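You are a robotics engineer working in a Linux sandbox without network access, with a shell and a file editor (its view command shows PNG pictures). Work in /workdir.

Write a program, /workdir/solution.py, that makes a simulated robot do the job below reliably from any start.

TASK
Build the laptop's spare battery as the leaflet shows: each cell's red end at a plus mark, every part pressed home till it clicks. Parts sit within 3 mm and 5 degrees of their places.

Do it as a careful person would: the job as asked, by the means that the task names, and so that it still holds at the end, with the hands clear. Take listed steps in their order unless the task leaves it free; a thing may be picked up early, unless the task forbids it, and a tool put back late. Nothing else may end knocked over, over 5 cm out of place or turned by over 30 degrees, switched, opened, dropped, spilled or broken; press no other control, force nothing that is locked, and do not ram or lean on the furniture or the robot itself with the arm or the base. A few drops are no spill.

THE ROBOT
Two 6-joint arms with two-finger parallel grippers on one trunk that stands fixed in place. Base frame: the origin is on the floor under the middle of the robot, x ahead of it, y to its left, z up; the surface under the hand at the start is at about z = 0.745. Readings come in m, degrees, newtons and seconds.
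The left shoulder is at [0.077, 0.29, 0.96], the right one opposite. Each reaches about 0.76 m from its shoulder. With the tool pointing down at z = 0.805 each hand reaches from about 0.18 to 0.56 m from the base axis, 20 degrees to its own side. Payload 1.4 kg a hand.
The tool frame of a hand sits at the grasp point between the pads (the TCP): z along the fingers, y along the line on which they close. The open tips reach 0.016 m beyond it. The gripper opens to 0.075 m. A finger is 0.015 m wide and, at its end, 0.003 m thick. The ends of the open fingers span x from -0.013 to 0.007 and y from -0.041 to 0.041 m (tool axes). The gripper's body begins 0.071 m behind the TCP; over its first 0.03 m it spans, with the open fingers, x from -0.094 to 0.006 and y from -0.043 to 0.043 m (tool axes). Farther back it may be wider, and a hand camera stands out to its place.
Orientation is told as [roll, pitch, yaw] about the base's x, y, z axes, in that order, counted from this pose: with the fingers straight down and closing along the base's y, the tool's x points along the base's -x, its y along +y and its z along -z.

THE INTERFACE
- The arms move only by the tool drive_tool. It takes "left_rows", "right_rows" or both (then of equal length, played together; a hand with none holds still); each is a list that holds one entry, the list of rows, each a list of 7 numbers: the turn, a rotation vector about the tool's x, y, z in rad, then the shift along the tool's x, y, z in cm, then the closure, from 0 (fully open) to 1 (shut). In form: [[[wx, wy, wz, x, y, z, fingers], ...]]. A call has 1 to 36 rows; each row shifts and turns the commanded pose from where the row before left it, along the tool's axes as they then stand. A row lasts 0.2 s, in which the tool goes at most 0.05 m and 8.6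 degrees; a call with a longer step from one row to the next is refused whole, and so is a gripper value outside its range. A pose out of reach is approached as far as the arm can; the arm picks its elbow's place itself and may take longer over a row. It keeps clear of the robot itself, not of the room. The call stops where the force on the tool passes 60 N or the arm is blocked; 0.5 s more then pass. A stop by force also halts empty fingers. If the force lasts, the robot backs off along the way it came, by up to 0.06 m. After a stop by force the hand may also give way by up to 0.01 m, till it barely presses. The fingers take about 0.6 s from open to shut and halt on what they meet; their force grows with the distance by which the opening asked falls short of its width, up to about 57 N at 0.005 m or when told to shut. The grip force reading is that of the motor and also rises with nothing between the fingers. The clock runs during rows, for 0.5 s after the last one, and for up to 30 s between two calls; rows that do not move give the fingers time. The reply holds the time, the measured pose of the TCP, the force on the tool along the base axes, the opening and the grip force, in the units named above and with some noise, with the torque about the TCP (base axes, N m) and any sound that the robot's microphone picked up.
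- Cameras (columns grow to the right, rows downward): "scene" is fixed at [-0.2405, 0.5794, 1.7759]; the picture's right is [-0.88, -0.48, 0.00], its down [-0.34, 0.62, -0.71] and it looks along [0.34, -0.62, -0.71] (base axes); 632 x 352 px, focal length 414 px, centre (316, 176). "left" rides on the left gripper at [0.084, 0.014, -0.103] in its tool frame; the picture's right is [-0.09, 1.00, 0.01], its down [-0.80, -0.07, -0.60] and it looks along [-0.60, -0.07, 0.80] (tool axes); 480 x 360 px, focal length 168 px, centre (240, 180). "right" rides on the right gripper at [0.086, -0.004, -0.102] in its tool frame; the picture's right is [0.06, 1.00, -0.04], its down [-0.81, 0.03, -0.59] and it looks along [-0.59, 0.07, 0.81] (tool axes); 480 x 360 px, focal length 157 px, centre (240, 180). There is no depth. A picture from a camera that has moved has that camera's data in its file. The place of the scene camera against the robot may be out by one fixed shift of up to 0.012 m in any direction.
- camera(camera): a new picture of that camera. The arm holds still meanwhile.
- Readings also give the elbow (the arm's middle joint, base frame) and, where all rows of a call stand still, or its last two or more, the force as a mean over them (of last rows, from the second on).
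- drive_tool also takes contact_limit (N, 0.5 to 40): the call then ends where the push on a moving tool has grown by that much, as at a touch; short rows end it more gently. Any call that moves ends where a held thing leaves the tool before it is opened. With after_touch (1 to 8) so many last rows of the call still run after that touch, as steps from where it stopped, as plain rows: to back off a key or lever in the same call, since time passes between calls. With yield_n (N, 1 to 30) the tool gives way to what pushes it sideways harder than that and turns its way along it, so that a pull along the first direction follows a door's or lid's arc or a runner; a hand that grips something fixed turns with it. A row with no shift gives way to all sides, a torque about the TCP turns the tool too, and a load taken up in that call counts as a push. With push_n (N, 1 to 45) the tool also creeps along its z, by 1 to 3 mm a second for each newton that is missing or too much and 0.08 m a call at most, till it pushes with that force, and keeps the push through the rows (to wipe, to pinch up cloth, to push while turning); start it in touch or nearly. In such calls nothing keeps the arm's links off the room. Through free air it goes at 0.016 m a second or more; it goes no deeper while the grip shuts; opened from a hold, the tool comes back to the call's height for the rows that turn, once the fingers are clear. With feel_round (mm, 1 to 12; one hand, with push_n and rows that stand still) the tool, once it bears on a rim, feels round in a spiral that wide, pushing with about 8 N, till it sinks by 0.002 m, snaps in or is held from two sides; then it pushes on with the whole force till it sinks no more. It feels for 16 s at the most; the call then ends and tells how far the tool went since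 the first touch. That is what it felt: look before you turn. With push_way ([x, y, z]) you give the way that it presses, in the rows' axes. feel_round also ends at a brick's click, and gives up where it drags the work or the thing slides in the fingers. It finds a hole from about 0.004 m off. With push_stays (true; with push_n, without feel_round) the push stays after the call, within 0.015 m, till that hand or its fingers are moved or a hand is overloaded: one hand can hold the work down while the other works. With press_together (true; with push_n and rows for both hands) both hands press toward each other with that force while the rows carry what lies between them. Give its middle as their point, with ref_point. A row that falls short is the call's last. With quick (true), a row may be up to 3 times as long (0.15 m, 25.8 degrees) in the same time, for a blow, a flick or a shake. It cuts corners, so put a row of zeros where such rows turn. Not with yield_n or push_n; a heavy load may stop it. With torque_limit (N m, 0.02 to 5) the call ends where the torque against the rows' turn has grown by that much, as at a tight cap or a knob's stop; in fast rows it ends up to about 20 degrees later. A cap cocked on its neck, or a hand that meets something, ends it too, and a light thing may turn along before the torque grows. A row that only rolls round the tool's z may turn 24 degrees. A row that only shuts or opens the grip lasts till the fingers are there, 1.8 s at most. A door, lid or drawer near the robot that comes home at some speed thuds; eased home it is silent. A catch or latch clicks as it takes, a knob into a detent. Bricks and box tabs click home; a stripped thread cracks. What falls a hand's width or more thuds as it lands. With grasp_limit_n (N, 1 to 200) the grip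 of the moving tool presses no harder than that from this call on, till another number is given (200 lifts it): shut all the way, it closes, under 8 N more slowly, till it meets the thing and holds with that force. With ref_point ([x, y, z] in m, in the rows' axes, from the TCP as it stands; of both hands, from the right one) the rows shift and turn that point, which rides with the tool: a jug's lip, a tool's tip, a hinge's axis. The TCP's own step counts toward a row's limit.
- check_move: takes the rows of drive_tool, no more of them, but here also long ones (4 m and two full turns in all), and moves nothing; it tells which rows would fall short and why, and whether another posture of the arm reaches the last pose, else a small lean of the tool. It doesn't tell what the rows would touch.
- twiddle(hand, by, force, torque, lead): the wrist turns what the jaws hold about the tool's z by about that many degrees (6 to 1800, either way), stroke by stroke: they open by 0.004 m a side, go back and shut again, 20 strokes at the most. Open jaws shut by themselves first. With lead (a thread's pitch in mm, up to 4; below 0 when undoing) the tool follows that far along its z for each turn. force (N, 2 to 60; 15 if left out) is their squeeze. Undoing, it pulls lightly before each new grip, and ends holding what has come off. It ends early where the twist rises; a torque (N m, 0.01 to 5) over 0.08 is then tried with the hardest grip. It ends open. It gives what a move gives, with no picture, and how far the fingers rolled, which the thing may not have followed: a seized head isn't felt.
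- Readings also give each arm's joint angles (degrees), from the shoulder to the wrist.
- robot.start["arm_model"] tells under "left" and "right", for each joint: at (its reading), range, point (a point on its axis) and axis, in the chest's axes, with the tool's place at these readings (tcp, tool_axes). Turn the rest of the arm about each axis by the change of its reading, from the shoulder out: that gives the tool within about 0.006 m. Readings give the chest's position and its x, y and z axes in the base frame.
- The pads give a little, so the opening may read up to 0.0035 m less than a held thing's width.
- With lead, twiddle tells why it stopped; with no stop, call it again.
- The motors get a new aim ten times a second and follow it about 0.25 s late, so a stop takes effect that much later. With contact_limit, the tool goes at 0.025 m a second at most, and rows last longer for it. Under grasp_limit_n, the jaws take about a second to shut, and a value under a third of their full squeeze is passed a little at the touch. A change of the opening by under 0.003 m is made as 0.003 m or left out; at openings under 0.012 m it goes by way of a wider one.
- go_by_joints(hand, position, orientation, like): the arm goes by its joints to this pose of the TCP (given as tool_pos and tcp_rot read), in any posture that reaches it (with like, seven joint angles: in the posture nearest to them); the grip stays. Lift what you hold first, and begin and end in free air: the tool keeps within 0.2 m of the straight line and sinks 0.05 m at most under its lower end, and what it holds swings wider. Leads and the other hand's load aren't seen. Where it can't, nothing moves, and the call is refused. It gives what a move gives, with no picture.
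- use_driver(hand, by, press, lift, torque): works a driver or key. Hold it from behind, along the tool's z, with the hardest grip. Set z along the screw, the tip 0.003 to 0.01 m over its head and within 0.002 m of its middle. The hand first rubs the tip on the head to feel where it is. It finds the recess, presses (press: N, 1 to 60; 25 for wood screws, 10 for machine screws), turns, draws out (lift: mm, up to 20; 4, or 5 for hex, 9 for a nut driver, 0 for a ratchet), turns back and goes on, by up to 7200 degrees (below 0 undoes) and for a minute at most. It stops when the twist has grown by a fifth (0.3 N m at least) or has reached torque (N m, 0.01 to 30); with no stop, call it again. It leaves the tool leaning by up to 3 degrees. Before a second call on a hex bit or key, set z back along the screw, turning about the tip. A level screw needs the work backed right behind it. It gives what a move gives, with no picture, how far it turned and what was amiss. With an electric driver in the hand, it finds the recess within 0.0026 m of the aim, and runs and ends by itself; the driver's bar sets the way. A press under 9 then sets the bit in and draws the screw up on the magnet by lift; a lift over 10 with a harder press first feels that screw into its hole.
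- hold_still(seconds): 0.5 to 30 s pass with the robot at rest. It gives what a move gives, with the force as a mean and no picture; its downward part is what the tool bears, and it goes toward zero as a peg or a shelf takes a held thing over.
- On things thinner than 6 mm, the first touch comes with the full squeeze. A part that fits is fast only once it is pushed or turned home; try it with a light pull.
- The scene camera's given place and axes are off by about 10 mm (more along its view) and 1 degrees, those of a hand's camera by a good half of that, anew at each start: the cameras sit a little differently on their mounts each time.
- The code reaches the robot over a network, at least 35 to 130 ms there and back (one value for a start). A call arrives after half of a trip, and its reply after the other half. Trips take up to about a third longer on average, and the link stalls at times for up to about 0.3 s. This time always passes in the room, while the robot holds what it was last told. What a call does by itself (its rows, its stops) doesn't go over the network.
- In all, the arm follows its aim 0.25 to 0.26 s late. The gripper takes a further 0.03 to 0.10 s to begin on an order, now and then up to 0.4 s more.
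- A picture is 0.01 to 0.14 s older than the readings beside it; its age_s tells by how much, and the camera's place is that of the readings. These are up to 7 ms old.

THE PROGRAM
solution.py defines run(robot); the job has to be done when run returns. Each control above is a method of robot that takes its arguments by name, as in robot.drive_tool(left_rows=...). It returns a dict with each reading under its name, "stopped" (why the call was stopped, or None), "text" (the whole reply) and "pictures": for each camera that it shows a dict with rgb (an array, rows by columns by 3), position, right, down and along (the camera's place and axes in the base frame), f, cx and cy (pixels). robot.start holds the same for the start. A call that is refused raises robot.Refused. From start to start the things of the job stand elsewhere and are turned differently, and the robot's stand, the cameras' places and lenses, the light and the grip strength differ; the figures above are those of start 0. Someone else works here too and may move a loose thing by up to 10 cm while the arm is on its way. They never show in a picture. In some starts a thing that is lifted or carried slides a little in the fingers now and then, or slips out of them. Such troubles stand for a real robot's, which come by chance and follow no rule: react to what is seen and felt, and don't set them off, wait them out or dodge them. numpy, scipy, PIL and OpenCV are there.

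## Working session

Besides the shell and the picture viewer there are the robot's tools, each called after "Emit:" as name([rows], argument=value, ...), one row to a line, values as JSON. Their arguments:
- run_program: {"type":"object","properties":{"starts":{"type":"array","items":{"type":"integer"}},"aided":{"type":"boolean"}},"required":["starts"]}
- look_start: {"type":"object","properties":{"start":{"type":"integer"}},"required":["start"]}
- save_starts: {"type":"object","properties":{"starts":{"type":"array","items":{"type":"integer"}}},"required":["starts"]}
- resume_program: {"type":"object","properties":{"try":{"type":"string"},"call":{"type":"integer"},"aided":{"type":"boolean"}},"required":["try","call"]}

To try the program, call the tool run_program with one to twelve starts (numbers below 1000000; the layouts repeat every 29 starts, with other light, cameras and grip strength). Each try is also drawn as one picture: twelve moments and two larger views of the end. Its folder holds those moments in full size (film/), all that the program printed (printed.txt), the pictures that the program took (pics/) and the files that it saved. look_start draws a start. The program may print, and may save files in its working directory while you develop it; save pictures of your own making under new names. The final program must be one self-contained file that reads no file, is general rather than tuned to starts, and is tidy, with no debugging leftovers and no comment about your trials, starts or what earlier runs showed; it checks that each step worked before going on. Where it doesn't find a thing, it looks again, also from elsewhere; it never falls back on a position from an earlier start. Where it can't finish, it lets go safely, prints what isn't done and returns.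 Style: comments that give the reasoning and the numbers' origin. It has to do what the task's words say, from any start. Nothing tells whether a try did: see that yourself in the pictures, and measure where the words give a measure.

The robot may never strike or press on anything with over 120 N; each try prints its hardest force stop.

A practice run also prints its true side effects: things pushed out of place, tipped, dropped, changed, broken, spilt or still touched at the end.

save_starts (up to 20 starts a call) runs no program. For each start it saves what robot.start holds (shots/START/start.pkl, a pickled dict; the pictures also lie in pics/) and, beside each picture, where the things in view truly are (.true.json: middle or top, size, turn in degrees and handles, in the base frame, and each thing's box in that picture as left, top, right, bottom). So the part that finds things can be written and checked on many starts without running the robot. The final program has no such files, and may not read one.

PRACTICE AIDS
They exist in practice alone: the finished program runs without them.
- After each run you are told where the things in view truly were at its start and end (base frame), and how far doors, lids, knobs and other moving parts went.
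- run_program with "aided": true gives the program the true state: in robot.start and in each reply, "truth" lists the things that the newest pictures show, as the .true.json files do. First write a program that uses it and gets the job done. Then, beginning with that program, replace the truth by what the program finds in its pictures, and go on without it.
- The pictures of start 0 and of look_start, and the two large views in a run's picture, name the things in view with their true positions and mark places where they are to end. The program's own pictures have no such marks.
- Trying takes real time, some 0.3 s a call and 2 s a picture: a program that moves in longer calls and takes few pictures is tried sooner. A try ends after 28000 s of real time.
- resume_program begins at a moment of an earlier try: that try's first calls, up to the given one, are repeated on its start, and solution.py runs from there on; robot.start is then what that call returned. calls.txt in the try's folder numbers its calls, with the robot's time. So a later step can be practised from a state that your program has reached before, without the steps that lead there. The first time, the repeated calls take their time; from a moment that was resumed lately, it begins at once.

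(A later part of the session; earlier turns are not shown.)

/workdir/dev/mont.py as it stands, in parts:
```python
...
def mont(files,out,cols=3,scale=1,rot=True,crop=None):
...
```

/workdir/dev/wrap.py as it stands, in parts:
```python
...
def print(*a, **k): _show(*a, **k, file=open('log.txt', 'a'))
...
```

```bash
cd /workdir && cat src/70_job.py dev/build.sh dev/aid.py dev/wrap.py dev/x2.py
```

```text
# ---------------------------------------------------------------- the job

TIP = 16 * MM  # from the TCP to the fingertips

# Grips on each kind: the part's axis along which the fingers close, its width there, the point
# between the pads and how far the tips reach beyond it (mm).
GRIPS = {'cell': [(Y, 18.2, 0 * Z, 2.)], 'guard board': [(Y, 22, 2 * Z, 3), (X, 13, 3 * Z, 2.5)],
         'connector': [(Y, 22, 3 * Z, 2)], 'lid': [(Y, 55.3, 1 * Z, 4)]}


class Grip:
    def __init__(self, arm, axis, width, middle, depth, tilt):
        self.arm, self.width = arm, width
        upright = frame(np.c_[np.cross(axis, -Z), axis, -Z], middle)
        self.tool = upright @ turn(tilt * DEG * Y) @ shift((depth - TIP) * Z)  # in the part's frame


class Job:
    def __init__(self, robot):
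        self.arms = Arm(robot, 'left'), Arm(robot, 'right')
        self.calibration = Calibration([arm.model for arm in self.arms])
        self.things, self.shell = [], None

    @property
    def board(self):
        return self.calibration.board

    @property
    def scale(self):
        return self.calibration.scale

    def others(self, thing):
        return [(other.shape, other.pose) for other in self.things if other is not thing]

    def room(self, arm, pose):
        """Above zero where the arm reaches the pose with its hand and load clear of trunk and leaflet."""
        points = carry(pose, hand_points(OPEN))
        if arm.held:
            points = np.vstack([points, carry(pose @ arm.hold, arm.held.shape.corners)])
        leaflet = self.shell.pose[0, 3] + .19 if self.shell else .56
        return min(arm.model.margin(pose) - 3, (points[:, 0].min() - .15) * 200, (leaflet - points[:, 0].max()) * 200)

    def height(self, arm, pose):
        """Millimetres from the board up to the hand and its load."""
        lowest = carry(pose, hand_points(OPEN))[:, 2].min()
        if arm.held:
            lowest = min(lowest, carry(pose @ arm.hold, arm.held.shape.corners)[:, 2].min())
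        return (lowest - self.board) / MM

    def viewpoint(self, arm, target, distance, yaw, lean=(0, 0)):
        """A tool pose that has the target in the free upper half of the picture, as near to the wish as may be."""
        outward = heading(target - arm.model.base)
        changes = itertools.product(range(-20, 50, 5), range(-180, 180, 10))
        for pitch, spin in sorted(changes, key=lambda c: abs(c[0]) + .6 * abs(c[1])):
            pose = (turn(pitch * DEG * carry(turn(outward * Z), -Y)) @ turn((yaw + spin * DEG) * Z)
                    @ turn(np.r_[lean, 0] * DEG) @ FINGERS_DOWN)
            pose[:3, 3] = target - carry(pose, arm.model.mount[:3, 3] + distance * np.array([-.28, 0, .96]))
            if self.room(arm, pose) > 0 and self.height(arm, pose) > 32:
                return pose
        raise Trouble('no place to look from')

    def travel(self, arm, goal):
        for other in self.arms:
            if other is not arm and not other.parked:
                self.park(other)
        self.cross(arm, goal)
        arm.parked = False

    def cross(self, arm, goal):
        rise, sink = (max(0, 45 - self.height(arm, pose)) for pose in (arm.pose, goal))
        if rise > 5:
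            arm.nudge(Z * rise * MM, pace=.012)
        stopped = arm.swing(raised(goal, sink), lambda pose: self.room(arm, pose))
        if stopped or (sink > 0 and arm.line(goal, .008)):
            raise Trouble(f'the {arm.side} arm was stopped on its way')

    def park(self, arm):
        self.cross(arm, shift([.3, .46 * arm.sign, 1.]) @ FINGERS_DOWN)
        arm.parked = True

    def spot_shell(self, view):
        shell, fits = Thing('shell', self.scale, np.eye(4)), []
        for place in sweep(view, 'shell', self.board, self.scale)[:3]:
            for half_turns in (0, 1):
                guess = place @ shift(-7 * MM * Z) @ turn(np.pi * half_turns * Z)
                fits.append(self.match(view, shell, guess, doubt(guess, 3, (6, 6, 12))))
        best = max(fits, key=lambda fit: fit.share, default=None)
        print('shell', np.round([f.share for f in fits], 2))
        if best and best.share > .66:
            shell.pose, self.shell = best.pose, shell
            self.things.append(shell)

    def match(self, view, thing, guess, cov):
        others = self.others(thing)
        return Fit(view, thing.shape, guess, cov, others, seek(view, thing.shape, guess, cov, others)[1])

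    def sight(self, view, thing, cov):
        fit = self.match(view, thing, thing.pose, cov)
        print(round(fit.share, 2), end=' ')
        if fit.share > .55:
            self.calibration.add(view, thing, fit)
            self.calibration.solve(2)

    def measure_fingers(self, views):
        """The fingers stay put in the picture, so the brighter values of many views show them on a clean ground."""
        view = View(views[0].arm, {'rgb': np.percentile([v.rgb for v in views], 75, axis=0), 'f': views[0].focal,
                                   'cx': views[0].centre[0] + .5, 'cy': views[0].centre[1] + .5})
        shape, view.fingers = view.fingers, Shape([block((0, 2), (0, 2), (-300, -302), FINGER)])
        cov = doubt(view.tool, .4, (3, 3, 6), view.camera)
        fit = Fit(view, shape, view.tool, cov, first=seek(view, shape, view.tool, cov, tries=4000)[1])
        print('fingers', round(fit.share, 2), (step_between(view.tool, fit.pose)[3:] / MM).round(1))
        self.calibration.add_fingers(view, fit)
        self.calibration.solve()

    def survey(self):
        self.views = []
        for arm in self.arms:
            views = []
            self.travel(arm, self.viewpoint(arm, self.shell.pose[:3, 3] if self.shell else np.array([.44, 0, self.board]), .29, 0))
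            views.append(arm.look())
            if not self.shell:
                self.spot_shell(views[-1])
            self.sight(views[-1], self.shell, doubt(self.shell.pose, 3, 16))
            for yaw, distance, *lean in ((60, .2, 0, -15), (100, .2, 15, 0), (70, .18, -15, -20), (20, .18, 20, 15),
                                         (-20, .21, -20, -25), (-50, .165, 0, 0), (-95, .19, 15, 10), (-55, .19, 0, -30)):
                target = self.shell.pose[:3, 3]
                yaw = heading(target - arm.model.base) + arm.sign * yaw * DEG
                self.travel(arm, self.viewpoint(arm, target, distance, yaw, np.multiply(lean, (arm.sign, 1))))
                views.append(arm.look())
                self.sight(views[-1], self.shell, doubt(self.shell.pose, 2, 6))
            self.measure_fingers(views)
            for x, y, distance, yaw in ((.22, -.03, .27, -70), (.28, .04, .25, 0), (.28, -.11, .25, 0), (.34, -.03, .27, 70)):
                target = carry(self.shell.pose, (-x * arm.sign, y, 0))
                self.travel(arm, self.viewpoint(arm, target, distance, yaw * DEG * arm.sign))
                self.views.append(arm.look())
            print(arm.side, (arm.model.errors / np.r_[[DEG] * 3, [MM] * 3, [DEG] * 9]).round(2), self.scale)
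        self.shell.reshape(shell_solids(), self.scale)

    # ---- planning

    def grips(self, thing):
        tilts = range(-180, 180, 10) if thing.kind in ('connector', 'guard board') else range(-30, 31, 10)
        unit = MM * self.scale
        return [Grip(arm, axis * way, width * unit, middle * unit, depth * unit, tilt)
                for axis, width, middle, depth in GRIPS[thing.kind]
                for arm, way, tilt in itertools.product(self.arms, (1, -1), tilts)]

    def clearance(self, thing, tool, opening):
        """Millimetres from the hand to the board and the nearest other thing."""
        points = carry(tool, hand_points(opening))
        near = [shape.distance(carry(inverse(pose), points)) for shape, pose in self.others(thing)
                if apart(pose, tool) < shape.high[0] + .1]
        return min([points[:, 2].min() - self.board, *near]) / MM

    def effort(self, thing, grip, pose, rolls=(0,), seated=False):
        """(cost, roll) of the grip on the thing at the pose; the hand may lean sideways by one of the rolls."""
        for roll in rolls:
            tool = self.tool_for(grip, pose, roll)
            tilt = np.arccos(min(1, -tool[2, 2])) / DEG
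            if (tilt < 42 and abs(tool[2, 1]) < np.sin((abs(roll) + 15) * DEG)
                    and min(self.room(grip.arm, tool), self.room(grip.arm, raised(tool, 45))) > 0):
                clear = 9 if seated else self.clearance(thing, tool, grip.width + 10 * MM)
                if clear > 0:
                    return (tilt / 15)**2 + abs(roll) / 6 + max(0, 3 - clear) + 6 / grip.arm.model.margin(tool), roll
        return np.inf, 0

    @staticmethod
    def tool_for(grip, pose, roll):
        return turned(pose, roll * DEG * (pose @ grip.tool)[:3, 0] * (1, 1, 0)) @ grip.tool

    def plan(self, thing, seat):
        """The next move toward the seat: (grip, roll in picking, where to put the thing or None for the seat, roll there)."""
        leans = (0, 10, -10, 20, -20)
        grips = self.grips(thing)
        picks = np.array([self.effort(thing, grip, thing.pose, leans) for grip in grips])
        seats = np.array([self.effort(thing, grip, seat, leans[:3] if thing.kind == 'cell' else (0,), True) for grip in grips])
        best = (picks + seats)[:, 0].argmin()
        plans = [(picks[best, 0] + seats[best, 0], best, None, seats[best, 1])]
        if plans[0][0] > 8 + seats[:, 0].min():
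            for spot in self.free_spots(thing):
                there = np.array([self.effort(thing, grip, spot)[0] if min(pick, put) < np.inf else np.inf
                                  for grip, pick, put in zip(grips, picks[:, 0], seats[:, 0])])
                best = (picks[:, 0] + there).argmin()
                plans.append((picks[best, 0] + there[best] + 6 + (there + seats[:, 0]).min(), best, spot, 0))
        cost, best, spot, roll = min(plans, key=lambda plan: plan[0])
        if cost == np.inf:
            raise Trouble('no way to take it')
        return grips[best], picks[best, 1], spot, roll

    def free_spots(self, thing):
        for x, angle in itertools.product((0, -.08, .08), range(0, 360, 30)):
            spot = self.shell.pose @ shift((x, -.105, 0))
            yield shift([*spot[:2, 3], self.board - thing.shape.low[2]]) @ turn(angle * DEG * Z)

    # ---- handling

    def watch(self, view, thing, degrees=.3, millimetres=.6):
        fit = self.match(view, thing, thing.pose, thing.cov + doubt(thing.pose, degrees, millimetres))
        print(' watch', view.n, thing.kind, round(fit.share, 2), (step_between(thing.pose, fit.pose) / np.repeat([DEG, MM], 3)).round(1))
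        if fit.share > .55:
            thing.pose, thing.cov = fit.pose, fit.cov
        return fit.share > .55

    def watch_held(self, arm):
        view, thing = arm.look(), arm.held
        thing.pose = view.tool @ arm.hold
        self.watch(view, thing, .3, .3)
        arm.hold = inverse(view.tool) @ thing.pose
        return view

    def pick(self, thing, grip, roll):
        arm = grip.arm
        arm.set_opening(grip.width + 14 * MM)
        self.travel(arm, raised(self.tool_for(grip, thing.pose, roll), 55))
        if not self.watch(arm.look(), thing, (.5, .5, 3), (3, 3, 1)):
            raise Trouble('it is not where it was')
        arm.descend(self.tool_for(grip, thing.pose, roll), (30, 20))
        self.watch(arm.look(), thing)
        arm.descend(self.tool_for(grip, thing.pose, roll), (9, 3, 0))
        before = arm.pose
        arm.set_opening(0, grasp_limit_n=40)
        print(' grip', arm.opening, (step_between(self.tool_for(grip, thing.pose, roll), arm.pose) / np.repeat([DEG, MM], 3)).round(1), (step_between(before, arm.pose) / np.repeat([DEG, MM], 3)).round(1))
        if not -4 * MM < arm.opening - grip.width < 2 * MM:
            raise Trouble('the fingers did not close on it')
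        # The pads centre the thing and square it; along them it stays as it lay.
        miss = step_between(arm.pose, self.tool_for(grip, thing.pose, roll)) * (0, 1, 0, 1, 0, 1)
        arm.held, arm.hold = thing, stepped(np.eye(4), miss) @ inverse(grip.tool)
        thing.cov = doubt(arm.hold, (.7, 2, .7), (1.5, .6, .6))
        arm.nudge(Z * .045, pace=.01)
        self.watch_held(arm)


def run(robot):
    Job(robot).survey()
#!/bin/bash
# usage: build.sh [extra files...]  -> lib.py (plain) and solution.py (with extras)
cd /workdir
cat src/*.py > dev/lib.py
cat src/*.py "$@" > solution.py
python3 -m py_compile solution.py


# ======== aided helpers
NAMES = {'battery cell': 'cell', 'guard board': 'guard board', 'battery connector': 'connector', 'battery lid': 'lid', 'battery shell': 'shell'}
U = np.repeat([DEG, MM], 3)
def true_of(kind, near):
    T = [t for t in ROBOT.last['truth'] if NAMES.get(t['name']) == kind]
    return min(T, key=lambda t: norm(np.array(t['centre']) - near[:3, 3])) if T else None
def tell(job, thing, local, tag=''):
    sh = true_of('shell', job.shell.pose); t = true_of(thing.kind, job.shell.pose @ local)
    if not sh or not t: return print(' TRUE', tag, 'unseen')
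    W = shift(np.array(sh['centre']) - Z * .00875 * job.scale) @ turn(sh['yaw'] * DEG * Z) @ local
    print(' TRUE', tag, (carry(inverse(W), t['centre']) / MM).round(1), t['yaw'] - sh['yaw'], t['tilt'], 'shell', sh['centre'], sh['tilt'])
def from_truth(job):
    T = ROBOT.start['truth']; sh = [t for t in T if t['name'] == 'battery shell'][0]
    G = shift(job.shell.pose[:3, 3] + Z * .00875 * job.scale) @ turn((heading(job.shell.pose[:3, 0]) - sh['yaw'] * DEG) * Z) @ shift(-np.array(sh['centre']))
    print('gauge', (step_between(np.eye(4), G) / U).round(1), (job.shell.pose[2, :2] / DEG).round(1), sh['size'][0] / .248)
    for t in T:
        k = NAMES.get(t['name'])
        if k == 'lid': job.calibration.board = t['foot_top_z'][0] + G[2, 3]
        if k and k != 'shell': job.things.append(Thing(k, job.scale, G @ shift(t['centre']) @ turn(t['yaw'] * DEG * Z)))
def save(job):
    job.views = []; job.calibration.sightings = []
    for a in job.arms: a.robot = None
    pickle.dump(job, open('state%d.pkl' % ROBOT.n, 'wb')); print('SAVED', ROBOT.n)
    for a in job.arms: a.robot = ROBOT


# ======== development wrapper
import pickle, time, traceback, builtins
np.set_printoptions(suppress=True, linewidth=200)
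_LOG = []
_show = builtins.print
def print(*a, **k): _show(*a, **k, file=open('log.txt', 'a'))
class _Proxy:
    def __init__(s, r): s.r = r; s.start = r.start; s.Refused = r.Refused; s.n = 0; s.last = r.start; _LOG.append(('start', {}, r.start))
    def __getattr__(s, name):
        def call(**k):
            r = getattr(s.r, name)(**k); s.n += 1; _LOG.append((name, k, r)); s.last = r
            ex = [l for l in r['text'].split('\n') if l and not l.startswith(('left_', 'right_', 'time', 'chest', 'stops so far')) and 'allow a turn' not in l]
            if ex and name != 'camera': print('   [%d]' % s.n, ex)
            return r
        return call
_look = Arm.look
def _look2(s):
    v = _look(s); v.n = s.robot.n; _LOG.append(('view', dict(n=v.n, side=s.side, joints=v.joints, play=v.play, opening=s.opening, errors=s.model.errors.copy()), None)); return v
Arm.look = _look2
_fit = Fit.__init__
def _fit2(s, view, shape, guess, cov, others=(), *a, **k):
    _fit(s, view, shape, guess, cov, others, *a, **k)
    _LOG.append(('fit', dict(n=getattr(view, 'n', -1), size=(shape.high - shape.low) / shape.scale, scale=shape.scale, guess=guess, cov=cov, pose=s.pose, share=s.share, camera=view.camera, tool=view.tool, others=[((o.high - o.low) / o.scale, p) for o, p in others]), None))
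Fit.__init__ = _fit2
_run = globals().get('experiment', run)
def run(robot):
    global ROBOT
    t = time.process_time(); ROBOT = _Proxy(robot)
    try: _run(ROBOT)
    except Exception: print(traceback.format_exc()); _show(traceback.format_exc()[-400:])
    finally: pickle.dump(_LOG, open('log.pkl', 'wb')); print('cpu', round(time.process_time() - t))
def experiment(robot):
    job = Job(robot); job.survey(); from_truth(job)
    cells = [t for t in job.things if t.kind == 'cell']
    K = {t.kind: t for t in job.things}
    for kind, seat, hs, offs in (('cell', (*cell_bays()[0], 11.5), (17, 13.5, 11), [(x, 0) for x in (0, .6, -.6, 1.2, -1.2)]),
                                 ('guard board', (95.8, 0, 13), (13, 10, 7, 4, 2), [(0, 0), (1, 0), (-1, 0), (0, 1), (0, -1), (0, 0)]),
                                 ('lid', (0, 0, 14), (14, 11, 8, 5, 3), [(0, 0), (1, 0), (-1, 0), (0, 1), (0, -1), (0, 0)])):
      try:
        local = shift(np.array(seat) * MM * job.scale)
        for c in cells if kind == 'cell' else [K[kind]]:
            grip, roll, spot, roll2 = job.plan(c, job.shell.pose @ local)
            if spot is None and roll2 == 0: break
        else: print('no direct', kind); continue
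        arm = grip.arm; print('PART', kind, arm.side, roll, grip.tool[:3, 1].round(), grip.tool[:3, 2].round(2))
        job.pick(c, grip, roll)
        for i, off in enumerate(offs + [(0, 0)] * (kind == 'cell')):
            goal = lambda: job.shell.pose @ local @ shift(np.r_[off, 0] * MM) @ inverse(arm.hold)
            if i == 0: job.travel(arm, raised(goal(), hs[0] + 14)); job.watch(job.watch_held(arm), job.shell, .5, 1.5)
            else: arm.withdraw(hs[0] - hs[-1] + 8)
            arm.descend(goal(), (hs[0] + 6, hs[0] + 3))
            job.watch(job.watch_held(arm), job.shell)
            print(' OFF', off, end=' ')
            for h in hs:
                arm.descend(goal(), (h,)); e = step_between(job.shell.pose @ local, arm.pose @ arm.hold) / U; print(h, e[2:].round(1), end=' ')
                if e[5] > h + 1.8 and arm.force[2] > 1.5: print('BLOCK', end=''); break
            print('F', arm.force[2], end=''); tell(job, c, local)
        for f in (4, 8, 12, 16):
            n = arm.clicks; arm.drive([arm.command] * 10, push_n=f, push_way=(-arm.pose[2, :3]).tolist()); print('  f', f, (step_between(job.shell.pose @ local, arm.pose @ arm.hold) / U).round(1), arm.force, end=''); tell(job, c, local)
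            if arm.clicks > n: break
        arm.look()
        arm.set_opening(grip.width + .005); arm.held = None
        arm.withdraw(30); arm.command[:3, 3] = arm.reading[:3, 3]; c.pose = job.shell.pose @ local; c.cov = doubt(c.pose, 3, 2)
        v = arm.look(); job.watch(v, job.shell, .5, 1.5); job.watch(v, c); tell(job, c, local, 'end')
      except Trouble as e: print('TROUBLE', e); arm.set_opening(.075); arm.held = None
```

```bash
cd /workdir && cat dev/show.py dev/c.py dev/tr.py dev/ed.py dev/mont.py
```

```text
"""python3 -m dev.show RUN  n1,n2..|all [zoom] [crop]  -> v/a.png overlays of the last fits on each picture"""
import os;os.environ['OPENBLAS_NUM_THREADS']='1'
import sys,pickle,glob,types
from dev.lib import *
from dev.mont import mont
np.set_printoptions(suppress=True,linewidth=200,precision=2)
def load(run): return pickle.load(open(sorted(glob.glob(f'runs/{run}/log.pkl'))[-1],'rb'))
_K={k:(lambda s:s.high-s.low)(Shape(f())) for k,f in SOLIDS.items()}
def kind_of(size):
    k=min(_K,key=lambda k:norm(_K[k]-size));return k if norm(_K[k]-size)<.004 else None
def calls(L): return [e for e in L if e[0] not in('view','fit')]
class Fake:
    def __init__(s,start): s.start=start
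def views(L,job=None):
    job=job or Job(Fake(L[0][2]));C=calls(L);out={}
    for e in L:
        if e[0]=='view':
            d=e[1];arm=job.arms[d['side']=='right'];arm.joints,arm.play,arm.opening=d['joints'],d['play'],d['opening'];arm.model.errors=d['errors'].copy()
            v=View(arm,C[d['n']][2]['pictures'][d['side']]);v.n=d['n'];v.truth=C[d['n']][2].get('truth');out[v.n]=v
    return job,out
def overlay(v,items,k=2,box=None):
    x0,y0,x1,y1=box or (0,0,480,270)
    im=cv2.resize(np.clip(v.rgb,0,255).astype('u1')[y0:y1,x0:x1],None,fx=k,fy=k,interpolation=cv2.INTER_CUBIC)
    for j,(sh,pose) in enumerate(items):
        o=Outline(v,sh,pose,items[:j]+items[j+1:])
        for x,y in (o.pixels-(x0,y0)+.5)*k-.5: cv2.circle(im,(int(round(x)),int(round(y))),0 if k<5 else 1,[(0,255,255),(255,255,0),(0,255,0)][j%3],-1)
    cv2.putText(im,str(getattr(v,'n','')),(3,16),0,.6,(255,255,255),2)
    return im
if __name__=='__main__':
    L=load(sys.argv[1]);job,V=views(L);k=float(sys.argv[3]) if len(sys.argv)>3 else 1
    ns=list(V) if sys.argv[2]=='all' else [n for n in V if any(int(a.split('-')[0])<=n<=int(a.split('-')[-1]) for a in sys.argv[2].split(','))]
    ims=[]
    for n in ns:
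        v=V[n];it={}
        for e in L:
            if e[0]=='fit' and e[1]['n']==n and kind_of(e[1]['size']) and not os.environ.get('RAW'):
                d=e[1];kd=kind_of(d['size']);p=v.camera@inverse(d['camera'])@d['pose']
                if kd not in it or d['share']>=it[kd][2]-.03: it[kd]=(Shape(SOLIDS[kd](),d['scale']),p,d['share'])
        box=tuple(map(int,sys.argv[4].split(','))) if len(sys.argv)>4 else None
        ims.append(overlay(v,[a[:2] for a in it.values()],k,box))
    mont(ims,'v/a.png',max(1,min(len(ims),1950//ims[0].shape[1])),1,rot=False)
from dev.show import *
C=calls(load(sys.argv[1]))
for n in range(int(sys.argv[2]),min(len(C),int(sys.argv[3])+1)):
    e=C[n];r=e[2]
    if e[0]=='drive_tool':
        k=list(e[1]);s=k[0][:-5];rows=np.array(e[1][k[0]][0]);p=np.array(r[s+'_tool_pos'])
        T=[t for t in r.get('truth',[]) if t['name'].split()[-1] in('cell','connector','lid') or t['name']=='guard board'];t=min(T,key=lambda t:norm(t['centre']-p)) if T else None
        print(n,s[0],{a:e[1][a] for a in k[1:]} or '',len(rows),(rows.sum(0)[3:6]*10).round(1),r['time'],(p*1e3).round(1),r[s+'_tcp_rot'],r[s+'_grip_width'],r[s+'_contact_force'],t and (t['centre'],t['yaw'],t['tilt']))
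import json,glob
from dev.show import *
def truth(s):
    T=[]
    for f in glob.glob(f'shots/{s}/pics/*true.json'):
        for t in json.load(open(f))['things']:
            if not any(u['name']==t['name'] and u['centre']==t['centre'] for u in T): T.append(t)
    return T
if __name__=='__main__':
    D={}
    for s in range(20):
        T=truth(s);sh=[t for t in T if 'shell' in t['name']][0];W=shift(sh['centre'])@turn(sh['yaw']*DEG*Z)
        for t in T: D.setdefault(t['name'],[]).append([*carry(inverse(W),t['centre'])[:2]*1e3,(t['yaw']-sh['yaw']+180)%360-180,t['tilt'],t['size'][0]/sh['size'][0]*248])
        l=[t for t in T if 'lid' in t['name']][0]
        print(s,sh['centre'],sh['size'][0],sh['foot_top_z'][0],sh['tilt'],'lid',l['foot_top_z'],l['tilt'],l['yaw'],len(T))
    for k,v in D.items(): print(k,np.min(v,0),np.max(v,0))
def sub(f,*pairs):
    s=open(f).read()
    for a,b in zip(pairs[::2],pairs[1::2]):
        assert s.count(a)==1,(s.count(a),a)
        s=s.replace(a,b)
    open(f,'w').write(s)
def between(f,a,b,new):
    s=open(f).read();i=s.index(a);j=s.index(b,i+1) if b else len(s)
    open(f,'w').write(s[:i]+new+s[j:])
import sys
from PIL import Image
def mont(files,out,cols=3,scale=1,rot=True,crop=None):
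    ims=[Image.open(f).convert('RGB') if isinstance(f,str) else Image.fromarray(f) for f in files]
    if crop: ims=[i.crop(crop) for i in ims]
    if rot: ims=[i.rotate(180) for i in ims]
    ims=[i.resize((int(i.width*scale),int(i.height*scale)),Image.LANCZOS) for i in ims]
    w=max(i.width for i in ims);h=max(i.height for i in ims)
    W=Image.new('RGB',(w*cols,h*((len(ims)+cols-1)//cols)))
    for k,i in enumerate(ims): W.paste(i,((k%cols)*w,(k//cols)*h))
    W.save(out)
```

```bash
cd /workdir && ls runs/014_start0 runs/014_start0/film runs/006_start0 start0 start0/pics; cat runs/014_start0/log.txt | cut -c1-260 | head -80
```

```text
runs/006_start0:
calls.txt
film
film.png
log.pkl
log.txt
pics
printed.txt
solution.py

runs/014_start0:
calls.txt
film
film.png
log.pkl
log.txt
pics
printed.txt
solution.py

runs/014_start0/film:
00_0s.png
01_24s.png
02_44s.png
03_70s.png
04_88s.png
05_114s.png
06_134s.png
07_168s.png
08_200s.png
09_248s.png
10_294s.png
11_347s.png

start0:
pics

start0/pics:
000_left.json
000_left.png
000_right.json
000_right.png
000_scene.json
000_scene.png
shell [0.89 0.65 0.72 0.64 0.2  0.22]
0.89 0.92 0.96 0.89 0.94 0.9 0.92 0.96 0.79 fingers 0.73 [0.3 0.6 2.9]
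left [-0.42  0.37  0.22 -1.61 -2.92 -1.18  0.    0.49 -0.03  2.88  1.02  0.01  1.46  5.22 -0.14] 1.026959528309013
0.85 0.87 0.89 0.81 0.91 0.95 0.91 0.94 0.93 fingers 0.74 [ 0.3  0.1 -1.3]
right [-0.09 -0.11 -0.14  3.1  -4.79  5.65  1.27  0.39  0.01 -2.22 -1.54  2.03  6.48  8.86 -0.15] 1.0233336990611597
gauge [ 0.   0.   1.5 -1.   4.2 -2.4] [-0.2 -0.3] 1.028225806451613
PART cell left 0.0 [0. 1. 0.] [ 0.  0. -1.]
 watch 60 cell 0.84 [ 0.  -0.2  0.1  0.3  5.1 -1.3]
 watch 63 cell 0.89 [ 0.  -0.2 -0.   0.2 -0.4  0.1]
 grip 0.0176 [-0.2 -0.  -0.1 -0.4  0.3  0.8] [ 0.1 -0.  -0.   0.1 -0.4 -0.2]
 watch 69 cell 0.92 [ 0.  -0.2 -0.1  0.2  0.   0.2]
 watch 72 cell 0.91 [ 0.   0.  -0.1 -0.   0.   0.1]
 watch 72 shell 0.87 [-0.1  0.  -0.1 -0.8 -1.5 -1. ]
 watch 75 cell 0.95 [ 0.   0.  -0.  -0.   0.   0.1]
 watch 75 shell 0.86 [ 0.   0.2 -0.  -0.3  0.  -0. ]
 OFF (0, 0) 17 [-0.   1.6  0.3 17. ] 13.5 [-0.1  1.3 -0.6 15.7] 11 [-0.1  0.8 -0.6 12. ] F 1.1 TRUE  [-0.1 -0.1 14.2] -1.0 1 shell [0.414, -0.024, 0.769] 0
 watch 83 cell 0.94 [-0.   0.  -0.1 -0.  -0.   0. ]
 watch 83 shell 0.87 [-0.  -0.  -0.  -0.   0.2  0.2]
 OFF (0.6, 0) 17 [-0.3  1.5 -0.3 20. ] 13.5 [-0.2  1.6 -0.3 13.7] 11 [ 0.1  0.9 -0.5 11.5] F -0.7 TRUE  [-0.1  0.9 13.2] 0.0 1 shell [0.414, -0.024, 0.769] 0
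 watch 91 cell 0.92 [ 0.  -0.   0.   0.   0.   0.1]
 watch 91 shell 0.88 [-0.1  0.1  0.1 -0.3 -0.4 -0.3]
 OFF (-0.6, 0) 17 [ 0.  -0.1  0.8 19.1] 13.5 [ 0.1 -0.9 -0.1 13. ] 11 [ 0.1 -0.9  0.1 12. ] F 0.0 TRUE  [-1.1  0.8 13.2] 0.0 0 shell [0.414, -0.024, 0.769] 0
 watch 99 cell 0.93 [ 0.  0. -0. -0.  0.  0.]
 watch 99 shell 0.86 [-0.  -0.  -0.   0.3  0.5  0. ]
 OFF (1.2, 0) 17 [-0.   0.4  1.  19.7] 13.5 [-0.1  0.3  0.4 13.2] 11 [-0.   0.3  0.1 11.9] F -0.6 TRUE  [-0.1  0.9 13.2] -1.0 0 shell [0.414, -0.024, 0.769] 0
 watch 107 cell 0.92 [ 0. -0.  0. -0. -0. -0.]
 watch 107 shell 0.85 [-0.1  0.  -0.  -0.1  0.1 -0.1]
 OFF (-1.2, 0) 17 [-0.1  0.2 -1.4 16.6] 13.5 [-0.1 -0.9 -1.2 15.6] 11 [-0.  -1.   0.6 12.5] F 0.2 TRUE  [-1.2  1.8 14.2] -1.0 0 shell [0.414, -0.024, 0.769] 0
 watch 115 cell 0.92 [-0.   0.  -0.1 -0.   0.   0. ]
 watch 115 shell 0.84 [-0.1 -0.1  0.  -0.6  0.4 -0.3]
 OFF (0, 0) 17 [ 0.1 -1.2 -0.8 15.9] 13.5 [ 0.1  0.4  1.  12.9] 11 [ 0.2 -0.5 -0.8 10. ] F 0.6 TRUE  [-0.1  0.9 11.2] 0.0 1 shell [0.414, -0.023, 0.769] 0
  f 4 [-0.1 -0.   0.2 -0.   0.   5.6] [-0.4  1.3  3.8] TRUE  [-0.1  0.9  7.2] 0.0 1 shell [0.414, -0.023, 0.769] 0
  f 8 [ 0.   0.2  0.3 -0.   0.5  3.6] [-0.8  0.9  6.9] TRUE  [-0.1  0.9  6.2] 0.0 1 shell [0.414, -0.023, 0.769] 0
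  f 12 [0.  0.3 0.4 0.1 0.3 1.7] [-1.8  1.  11.2] TRUE  [-0.1 -0.1  5.2] 0.0 1 shell [0.415, -0.023, 0.769] 0
  f 16 [-0.1  0.5  0.4  0.3  0.9  0.7] [-3.9  0.8 15.1] TRUE  [-0.1  0.9  5.2] 0.0 1 shell [0.415, -0.023, 0.769] 0
 watch 128 shell 0.8 [-0.1  0.   0.  -1.1  0.9  1.5]
 watch 128 cell 0.99 [ 0.2 -1.   0.4  0.8  0.4  1.9]
 TRUE end [-0.1  0.9  5.2] 0.0 1 shell [0.415, -0.023, 0.769] 0
PART guard board right 0.0 [0. 1. 0.] [ 0.  0. -1.]
 watch 132 guard board 0.81 [-0.2 -0.6 -0.6 -1.8 -1.6 -2.4]
 watch 135 guard board 0.86 [-0.1  0.  -0.   0.4  0.1 -0.7]
 grip 0.0196 [-0.2  0.2  0.2  1.1  1.   1.4] [-0.2  0.2  0.2  1.   0.7  1.2]
 watch 141 guard board 0.75 [-0.1 -0.4  0.2  0.4  0.2  0.1]
 watch 145 guard board 0.6 [-0.  -0.5 -0.1 -0.4 -0.1 -0. ]
 watch 145 shell 0.96 [ 0.   0.  -0.2  3.5  1.2 -0.7]
 watch 148 guard board 0.71 [ 0.1 -0.3 -0.1 -0.1 -0.  -0. ]
 watch 148 shell 0.98 [ 0.1 -0.1  0.2 -0.6 -0.5 -0.2]
 OFF (0, 0) 13 [-0.1 -0.5 -0.9 14. ] 10 [-0.2 -1.9  2.6 11.5] 7 [-0.1 -2.1  1.6 10.3] BLOCKF 3.4 TRUE  [-1.9  1.7 11.7] 0.0 3 shell [0.415, -0.023, 0.769] 1
 watch 156 guard board 0.68 [ 0.1 -0.3 -0.1 -0.  -0.1  0. ]
 watch 156 shell 0.97 [ 0.1 -0.   0.1 -0.3 -0.4 -0.1]
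 OFF (1, 0) 13 [-0.2  1.9  1.2 12.7] 10 [-0.2  2.  -0.2  8.8] 7 [0.2 0.8 0.  7.4] 4 [0.1 0.9 0.2 4.9] 2 [-0.   1.  -0.4  1.8] F 0.4 TRUE  [ 0.3 -1.1  2.7] 0.0 3 shell [0.415, -0.023, 0.769] 0
 watch 166 guard board 0.64 [ 0.1 -0.2 -0.1 -0.1  0.1  0.1]
 watch 166 shell 0.97 [ 0.  -0.  -0.7  1.3 -0.7 -0.1]
 OFF (-1, 0) 13 [-0.2 -1.9  0.5 12.9] 10 [ 0.1 -0.9 -0.4 10.4] 7 [ 0.2 -1.6 -0.4 10. ] BLOCKF 2.7 TRUE  [-0.6 -0.5 10.7] 1.0 3 shell [0.414, -0.024, 0.769] 0
 watch 174 guard board 0.68 [ 0.1 -0.2 -0.1 -0.   0.1  0. ]
 watch 174 shell 0.98 [ 0.   0.   0.1 -0.1 -0.1  0.1]
 OFF (0, 1) 13 [-0.  -0.1 -0.2 14.1] 10 [-0.1 -0.3  1.4 10.4] 7 [-0.2 -0.3  2.4  9.1] 4 [-0.1 -0.2  2.5  5.7] 2 [-0.2 -0.5  3.8  4.8] BLOCKF 5.2 TRUE  [0.  3.6 2.7] 0.0 3 shell [0.415, -0.024, 0.772] 8
 watch 184 guard board 0.71 [ 0.1 -0.1 -0.1 -0.1  0.   0.1]
 watch 184 shell 0.96 [ 0.1 -0.   0.1 -0.8 -0.8 -0.1]
 OFF (0, -1) 13 [-0.1  0.6 -0.1 12.9] 10 [-0.1  0.6 -1.9  9.9] 7 [-0.1  0.1 -1.9  9.6] BLOCKF 3.4 TRUE  [-0.4 -2.5 10.7] 1.0 3 shell [0.414, -0.024, 0.769] 0
 watch 192 guard board 0.62 [ 0.  -0.1 -0.  -0.  -0.1 -0. ]
 watch 192 shell 0.96 [-0.   0.  -0.1  0.   0.4 -0.2]
 OFF (0, 0) 13 [ 0.5 -1.4 -2.  12.3] 10 [ 0.3 -1.  -1.1 10.2] 7 [-0.   0.4  0.8  9.5] BLOCKF 1.9 TRUE  [-0.7  0.5  9.7] 1.0 3 shell [0.414, -0.024, 0.769] 0
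  f 4 [ 0.  -0.   0.2  0.4  1.3  1.3] [-1.9 -0.1  3.8] TRUE  [0.2 1.6 1.7] 1.0 3 shell [0.414, -0.024, 0.769] 0
  f 8 [-0.1  0.3  0.1 -0.1  1.4  0.6] [-0.8 -1.   7.6] TRUE  [-0.8  1.5  1.7] 1.0 3 shell [0.414, -0.024, 0.769] 0
  f 12 [-0.2  0.8  0.1 -1.   1.6 -0.9] [-1.4 -2.2 11.7] TRUE  [ 0.3  0.6 -0.3] 1.0 4 shell [0.415, -0.023, 0.769] 4
  f 16 [-0.3  1.1  0.1 -1.1  1.5 -1.2] [-2.7 -3.9 16.2] TRUE  [ 0.3  0.6 -0.3] 1.0 4 shell [0.415, -0.023, 0.769] 4
 watch 205 shell 0.95 [ 0.1 -0.1  0.1  0.1  1.6  0.5]
 watch 205 guard board 0.47 [ 0.6 -2.5 -0.2  0.8  1.8  0.7]
 TRUE end [ 0.4 -0.4  1.7] 1.0 0 shell [0.415, -0.023, 0.769] 0
PART lid right 0.0 [ 0. -1.  0.] [ 0.  0. -1.]
 watch 209 lid 1.0 [ 0.   0.   0.5  2.5  1.3 -2.8]
 watch 212 lid 1.0 [-0.2  0.   0.  -0.7 -0.4 -0.8]
 grip 0.0565 [-0.   0.1  0.1  1.9  0.7  1.8] [ 0.2  0.1  0.   0.4 -0.5  1. ]
 watch 218 lid 1.0 [-0.1  0.1  0.   0.3  0.   0.5]
 watch 222 lid 0.99 [-0. -0.  0. -0. -0. -0.]
 watch 222 shell 0 [0. 0. 0. 0. 0. 0.]
 watch 225 lid 0.98 [-0.1  0.  -0.  -0.  -0.   0. ]
 watch 225 shell 0 [0. 0. 0. 0. 0. 0.]
 OFF (0, 0) 14 [-0.2 -1.4  0.3 15.9] 11 [-0.1 -0.6  0.9 11.5] 8 [ 0.  -0.5  0.8  8.2] 5 [ 0.  -0.4 -0.8  5. ] 3 [ 0.2 -1.3 -0.4  5.4] F 1.0 TRUE  [0.  0.  5.6] 0.0 0 shell [0.415, -0.023, 0.769] 0
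```

View /workdir/start0/pics/000_left.png

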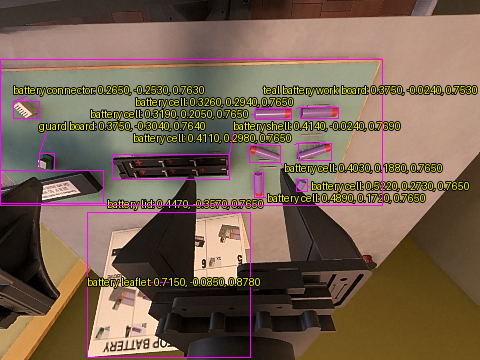

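```bash
cd /workdir && ls runs/006_start0/pics | head -60; cat runs/006_start0/log.txt | head -40; python3 - <<'E'
import glob
from dev.mont import mont
f=sorted(glob.glob('runs/006_start0/pics/*.png'));print(len(f))
mont(f[:24],'v/a.png',6,.65)
E
```

```text
000_left.json
000_left.png
000_right.json
000_right.png
000_scene.json
000_scene.png
004_right.json
004_right.png
006_right.json
006_right.png
008_right.json
008_right.png
011_right.json
011_right.png
013_right.json
013_right.png
015_right.json
015_right.png
018_right.json
018_right.png
020_right.json
020_right.png
022_right.json
022_right.png
025_right.json
025_right.png
027_right.json
027_right.png
030_right.json
030_right.png
032_right.json
032_right.png
034_right.json
034_right.png
037_right.json
037_right.png
039_right.json
039_right.png
041_right.json
041_right.png
044_right.json
044_right.png
046_right.json
046_right.png
048_right.json
048_right.png
051_right.json
051_right.png
053_right.json
053_right.png
055_right.json
055_right.png
058_right.json
058_right.png
060_right.json
060_right.png
062_right.json
062_right.png
065_right.json
065_right.png
left  t 2.2 cmd [0.3  0.42 1.  ] [0. 0. 0.] err [-1.   3.8 -0.5] [ 0.4 -0.1 -0.1] F [-2.2 -0.8 -1.7] w 0.0751 None []
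right  t 6.4 cmd [ 0.3139 -0.2709  0.814 ] [  4.5  -6.1 120. ] err [1.  1.9 1.2] [ 0.2 -0.  -0.1] F [-1.   0.7  0.2] w 0.0751 None []
right  t 8.4 cmd [ 0.4022 -0.2724  0.814 ] [ 0.2 -7.1 88.4] err [-1.9 -0.4 -0. ] [-0.3  0.   0.6] F [-1.  -0.1 -0.4] w 0.0751 None []
right  t 10.7 cmd [ 0.4153 -0.3238  0.814 ] [  5.7 -18.3  47.7] err [-1.7  0.4  1. ] [-0.3 -0.   0.4] F [-1.1  1.   0.8] w 0.0751 None []
right  t 12.5 cmd [ 0.3963 -0.2989  0.814 ] [ 4.4  4.2 37.9] err [-1.  -0.8  0.9] [ 0.2 -0.1  0.1] F [-1.4  0.3  0.2] w 0.0751 None []
right  t 14.0 cmd [ 0.3569 -0.2613  0.814 ] [-5.1  1.9 41.7] err [ 1.  -0.3 -1.3] [0.5 0.2 0.1] F [1.4 0.4 0.1] w 0.0751 None []
right  t 16.2 cmd [ 0.3587 -0.2629  0.814 ] [ -6.7 -11.9  84.6] err [-0.4 -0.8 -0.5] [-0.   0.3 -0.2] F [ 0.9  0.1 -0.8] w 0.0751 None []
right  t 20.3 cmd [ 0.4145 -0.2953  0.814 ] [  4.5  -2.1 -31.1] err [-1.1 -0.1  1.1] [ 0.1 -0.2  0.3] F [ 0.2  0.  -0.1] w 0.0751 None []
right  t 22.3 cmd [ 0.4095 -0.3005  0.814 ] [ -8.5 -16.  -63.2] err [-0.2 -0.7  1.8] [ 0.2 -0.2  0.1] F [-1.4 -0.8 -1.1] w 0.0751 None []
right  t 24.4 cmd [ 0.4288 -0.332   0.814 ] [ -1.6  -1.7 -32.2] err [-0.7 -0.6  0.4] [-0.2 -0.2 -0.2] F [-1.3  1.1 -0.3] w 0.0751 None []
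right  t 26.2 cmd [ 0.4173 -0.3086  0.814 ] [ -3.7 -14.  -56.2] err [-1.1 -2.1 -2.1] [ 0.3  0.3 -0.1] F [ 2.   0.2 -0.8] w 0.0751 None []
right  t 30.5 cmd [ 0.3998 -0.2899  0.814 ] [ 1.9  7.1 67.4] err [ 1.5 -1.1 -0.2] [ 0.1 -0.3 -0.5] F [ 1.1  0.  -0.3] w 0.0751 None []
right  t 33.5 cmd [ 0.4043 -0.277   0.814 ] [ -5.7 -20.4  -3. ] err [-0.2  0.6 -0.9] [0.  0.2 0. ] F [-0.6 -0.4 -0.1] w 0.0751 None []
right  t 36.6 cmd [ 0.3214 -0.2357  0.813 ] [  0.5 -19.8  69.9] err [ 0.6 -1.1 -0. ] [-0.3 -0.3 -0.7] F [0.1 0.3 0.5] w 0.0751 None []
right  t 38.4 cmd [ 0.2337 -0.2375  0.813 ] [-7.5  0.7 90.2] err [1.2 2.5 1.4] [ 0.7 -0.3 -0.3] F [ 0.9 -0.9  0.8] w 0.0751 None []
right  t 39.9 cmd [ 0.2786 -0.1877  0.813 ] [-2.2  9.1 88.7] err [-1.6 -1.   0.9] [ 0.5  0.1 -0.5] F [-1.2 -1.   1.3] w 0.0751 None []
right  t 42.3 cmd [ 0.3003 -0.2752  0.813 ] [ -2.4 -11.6  36.8] err [ 0.3 -0.5 -0.5] [-0.1  0.1 -0.1] F [1.3 0.6 0.4] w 0.0751 None []
right  t 44.8 cmd [ 0.2198 -0.2203  0.813 ] [ -4.3   1.2 122.6] err [ 24.  -12.8   0.1] [  4.1  -0.  -22.2] F [ 1.2 -0.8 -0.6] w 0.0751 None []
right  t 45.6 cmd [ 0.2411 -0.1809  0.813 ] [ -4.8   4.7 129.7] err [  2.7 -50.9   0.5] [  7.    1.9 -28.7] F [ 0.  -0.1 -0.3] w 0.0751 None []
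right  t 47.7 cmd [ 0.2592 -0.238   0.813 ] [-9.5 -9.4 67.8] err [-4.2 -1.1 -0.9] [-0.3  0.7  0.8] F [-0.8 -0.4 -0.8] w 0.0751 None []
right  t 50.0 cmd [ 0.3094 -0.261   0.813 ] [-4.2  2.4 26.5] err [-2.3  0.  -0.5] [ 0.1 -0.1  0.7] F [-1.5  0.2 -0.2] w 0.0751 None []
right  t 51.6 cmd [ 0.2987 -0.2955  0.813 ] [ 5.5 -6.5 10.4] err [-2.6 -2.  -1.5] [-0.5  0.1  0.2] F [ 0.6  0.5 -0.1] w 0.0751 None []
right  t 53.7 cmd [ 0.3405 -0.2569  0.813 ] [  1.4 -19.5  45.4] err [-3.1 -2.6 -0.7] [-0.2  0.4 -0.2] F [ 0.4 -0.8  0.2] w 0.0751 None []
right  t 55.9 cmd [ 0.2269 -0.2519  0.813 ] [  8.8 -24.2  89.7] err [-0.7 -3.3 -1.3] [-0.4  0.2 -0.3] F [ 1.6  1.2 -0.6] w 0.0751 None []
right  t 57.2 cmd [ 0.2116 -0.236   0.813 ] [  5.1 -13.2 120.4] err [  7.9 -11.   -0.9] [  5.4   3.8 -16.7] F [ 0.4  1.1 -1. ] w 0.0751 None []
right  t 59.8 cmd [ 0.4875 -0.3281  0.815 ] [ -1.6 -22.1  97.4] err [-1.1  1.8  2.7] [-0.3 -0.1  0.6] F [-1.9  0.6 -0.3] w 0.0751 None []
right  t 61.9 cmd [ 0.4246 -0.3191  0.815 ] [  2.9   8.1 120.8] err [-0.5  1.1 -2.5] [ 0.2 -0.  -0. ] F [ 0.7  0.6 -0.5] w 0.0751 None []
right  t 64.1 cmd [ 0.4541 -0.318   0.815 ] [ -8.9 -11.5  87.7] err [-2.3  1.6  0.4] [-0.4  0.1  0.9] F [-1.   0.6 -0.2] w 0.0751 None []
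right  t 68.2 cmd [ 0.4677 -0.4065  0.815 ] [  8.9  -2.3 -26.2] err [-0.2  2.8  1.6] [-0.  -0.2  0.8] F [-0.7  1.   0.5] w 0.0751 None []
right  t 70.6 cmd [ 0.4009 -0.3838  0.815 ] [ -7.2   9.4 -75. ] err [ 0.   2.2 -2.8] [0.1 0.1 1. ] F [ 0.4 -0.2  0.5] w 0.0751 None []
right  t 74.7 cmd [ 0.4424 -0.3522  0.815 ] [ -9.1 -22.6  36.4] err [-1.6  0.6 -1.9] [-0.1  0.3  0.1] F [ 0.1 -0.5  0.9] w 0.0751 None []
right  t 77.0 cmd [ 0.4828 -0.3145  0.815 ] [ -4.7 -15.1  79.4] err [-2.8  0.7  1.8] [-0.1 -0.2  0.1] F [-0.8  0.1 -0.8] w 0.0751 None []
right  t 78.4 cmd [ 0.4643 -0.3621  0.815 ] [  6.6 -18.8  79.7] err [-1.4  2.2  1.2] [-0.3 -0.2  0.2] F [-0.5  0.8 -0.3] w 0.0751 None []
right  t 80.3 cmd [ 0.404  -0.3249  0.815 ] [  0.3 -14.4 107.3] err [-1.9  1.5 -1.9] [0.3 0.2 0.1] F [ 1.1 -0.2  0.5] w 0.0751 None []
right  t 82.3 cmd [ 0.4192 -0.3225  0.815 ] [ 8.5 -1.7 81.3] err [-1.7  0.2 -0.2] [ 0.2 -0.2  0.3] F [-4.  -0.3 -0.1] w 0.0751 None []
right  t 84.8 cmd [ 0.457  -0.3445  0.815 ] [-2.4 -1.4 34.4] err [-2.2  2.9  0.1] [0.1 0.1 0.8] F [-0.2 -0.2 -0.6] w 0.0751 None []
right  t 88.0 cmd [ 0.4009 -0.3264  0.815 ] [  6.2   9.3 115.7] err [-1.8  1.1 -2.5] [-0.2  0.6  0.1] F [ 2.2  0.2 -0.3] w 0.0751 None []
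left  t 90.3 cmd [0.3535 0.3249 0.815 ] [ -5.  -21.5  29.6] err [1.4 0.5 0.7] [-0.4 -0.1 -0.1] F [-0.3  0.1  0. ] w 0.0751 None []
left  t 92.3 cmd [0.3627 0.3188 0.815 ] [  7.4 -23.3  58.9] err [0.1 1.  0.3] [-0.3 -0.1 -0.2] F [ 1.2  0.2 -0.3] w 0.0751 None []
left  t 94.0 cmd [0.3296 0.3212 0.815 ] [-3.8 -7.  54.1] err [ 0.3 -0.  -0.8] [0.2 0.3 0.2] F [ 0.7 -0.3  0.1] w 0.0751 None []
52
```

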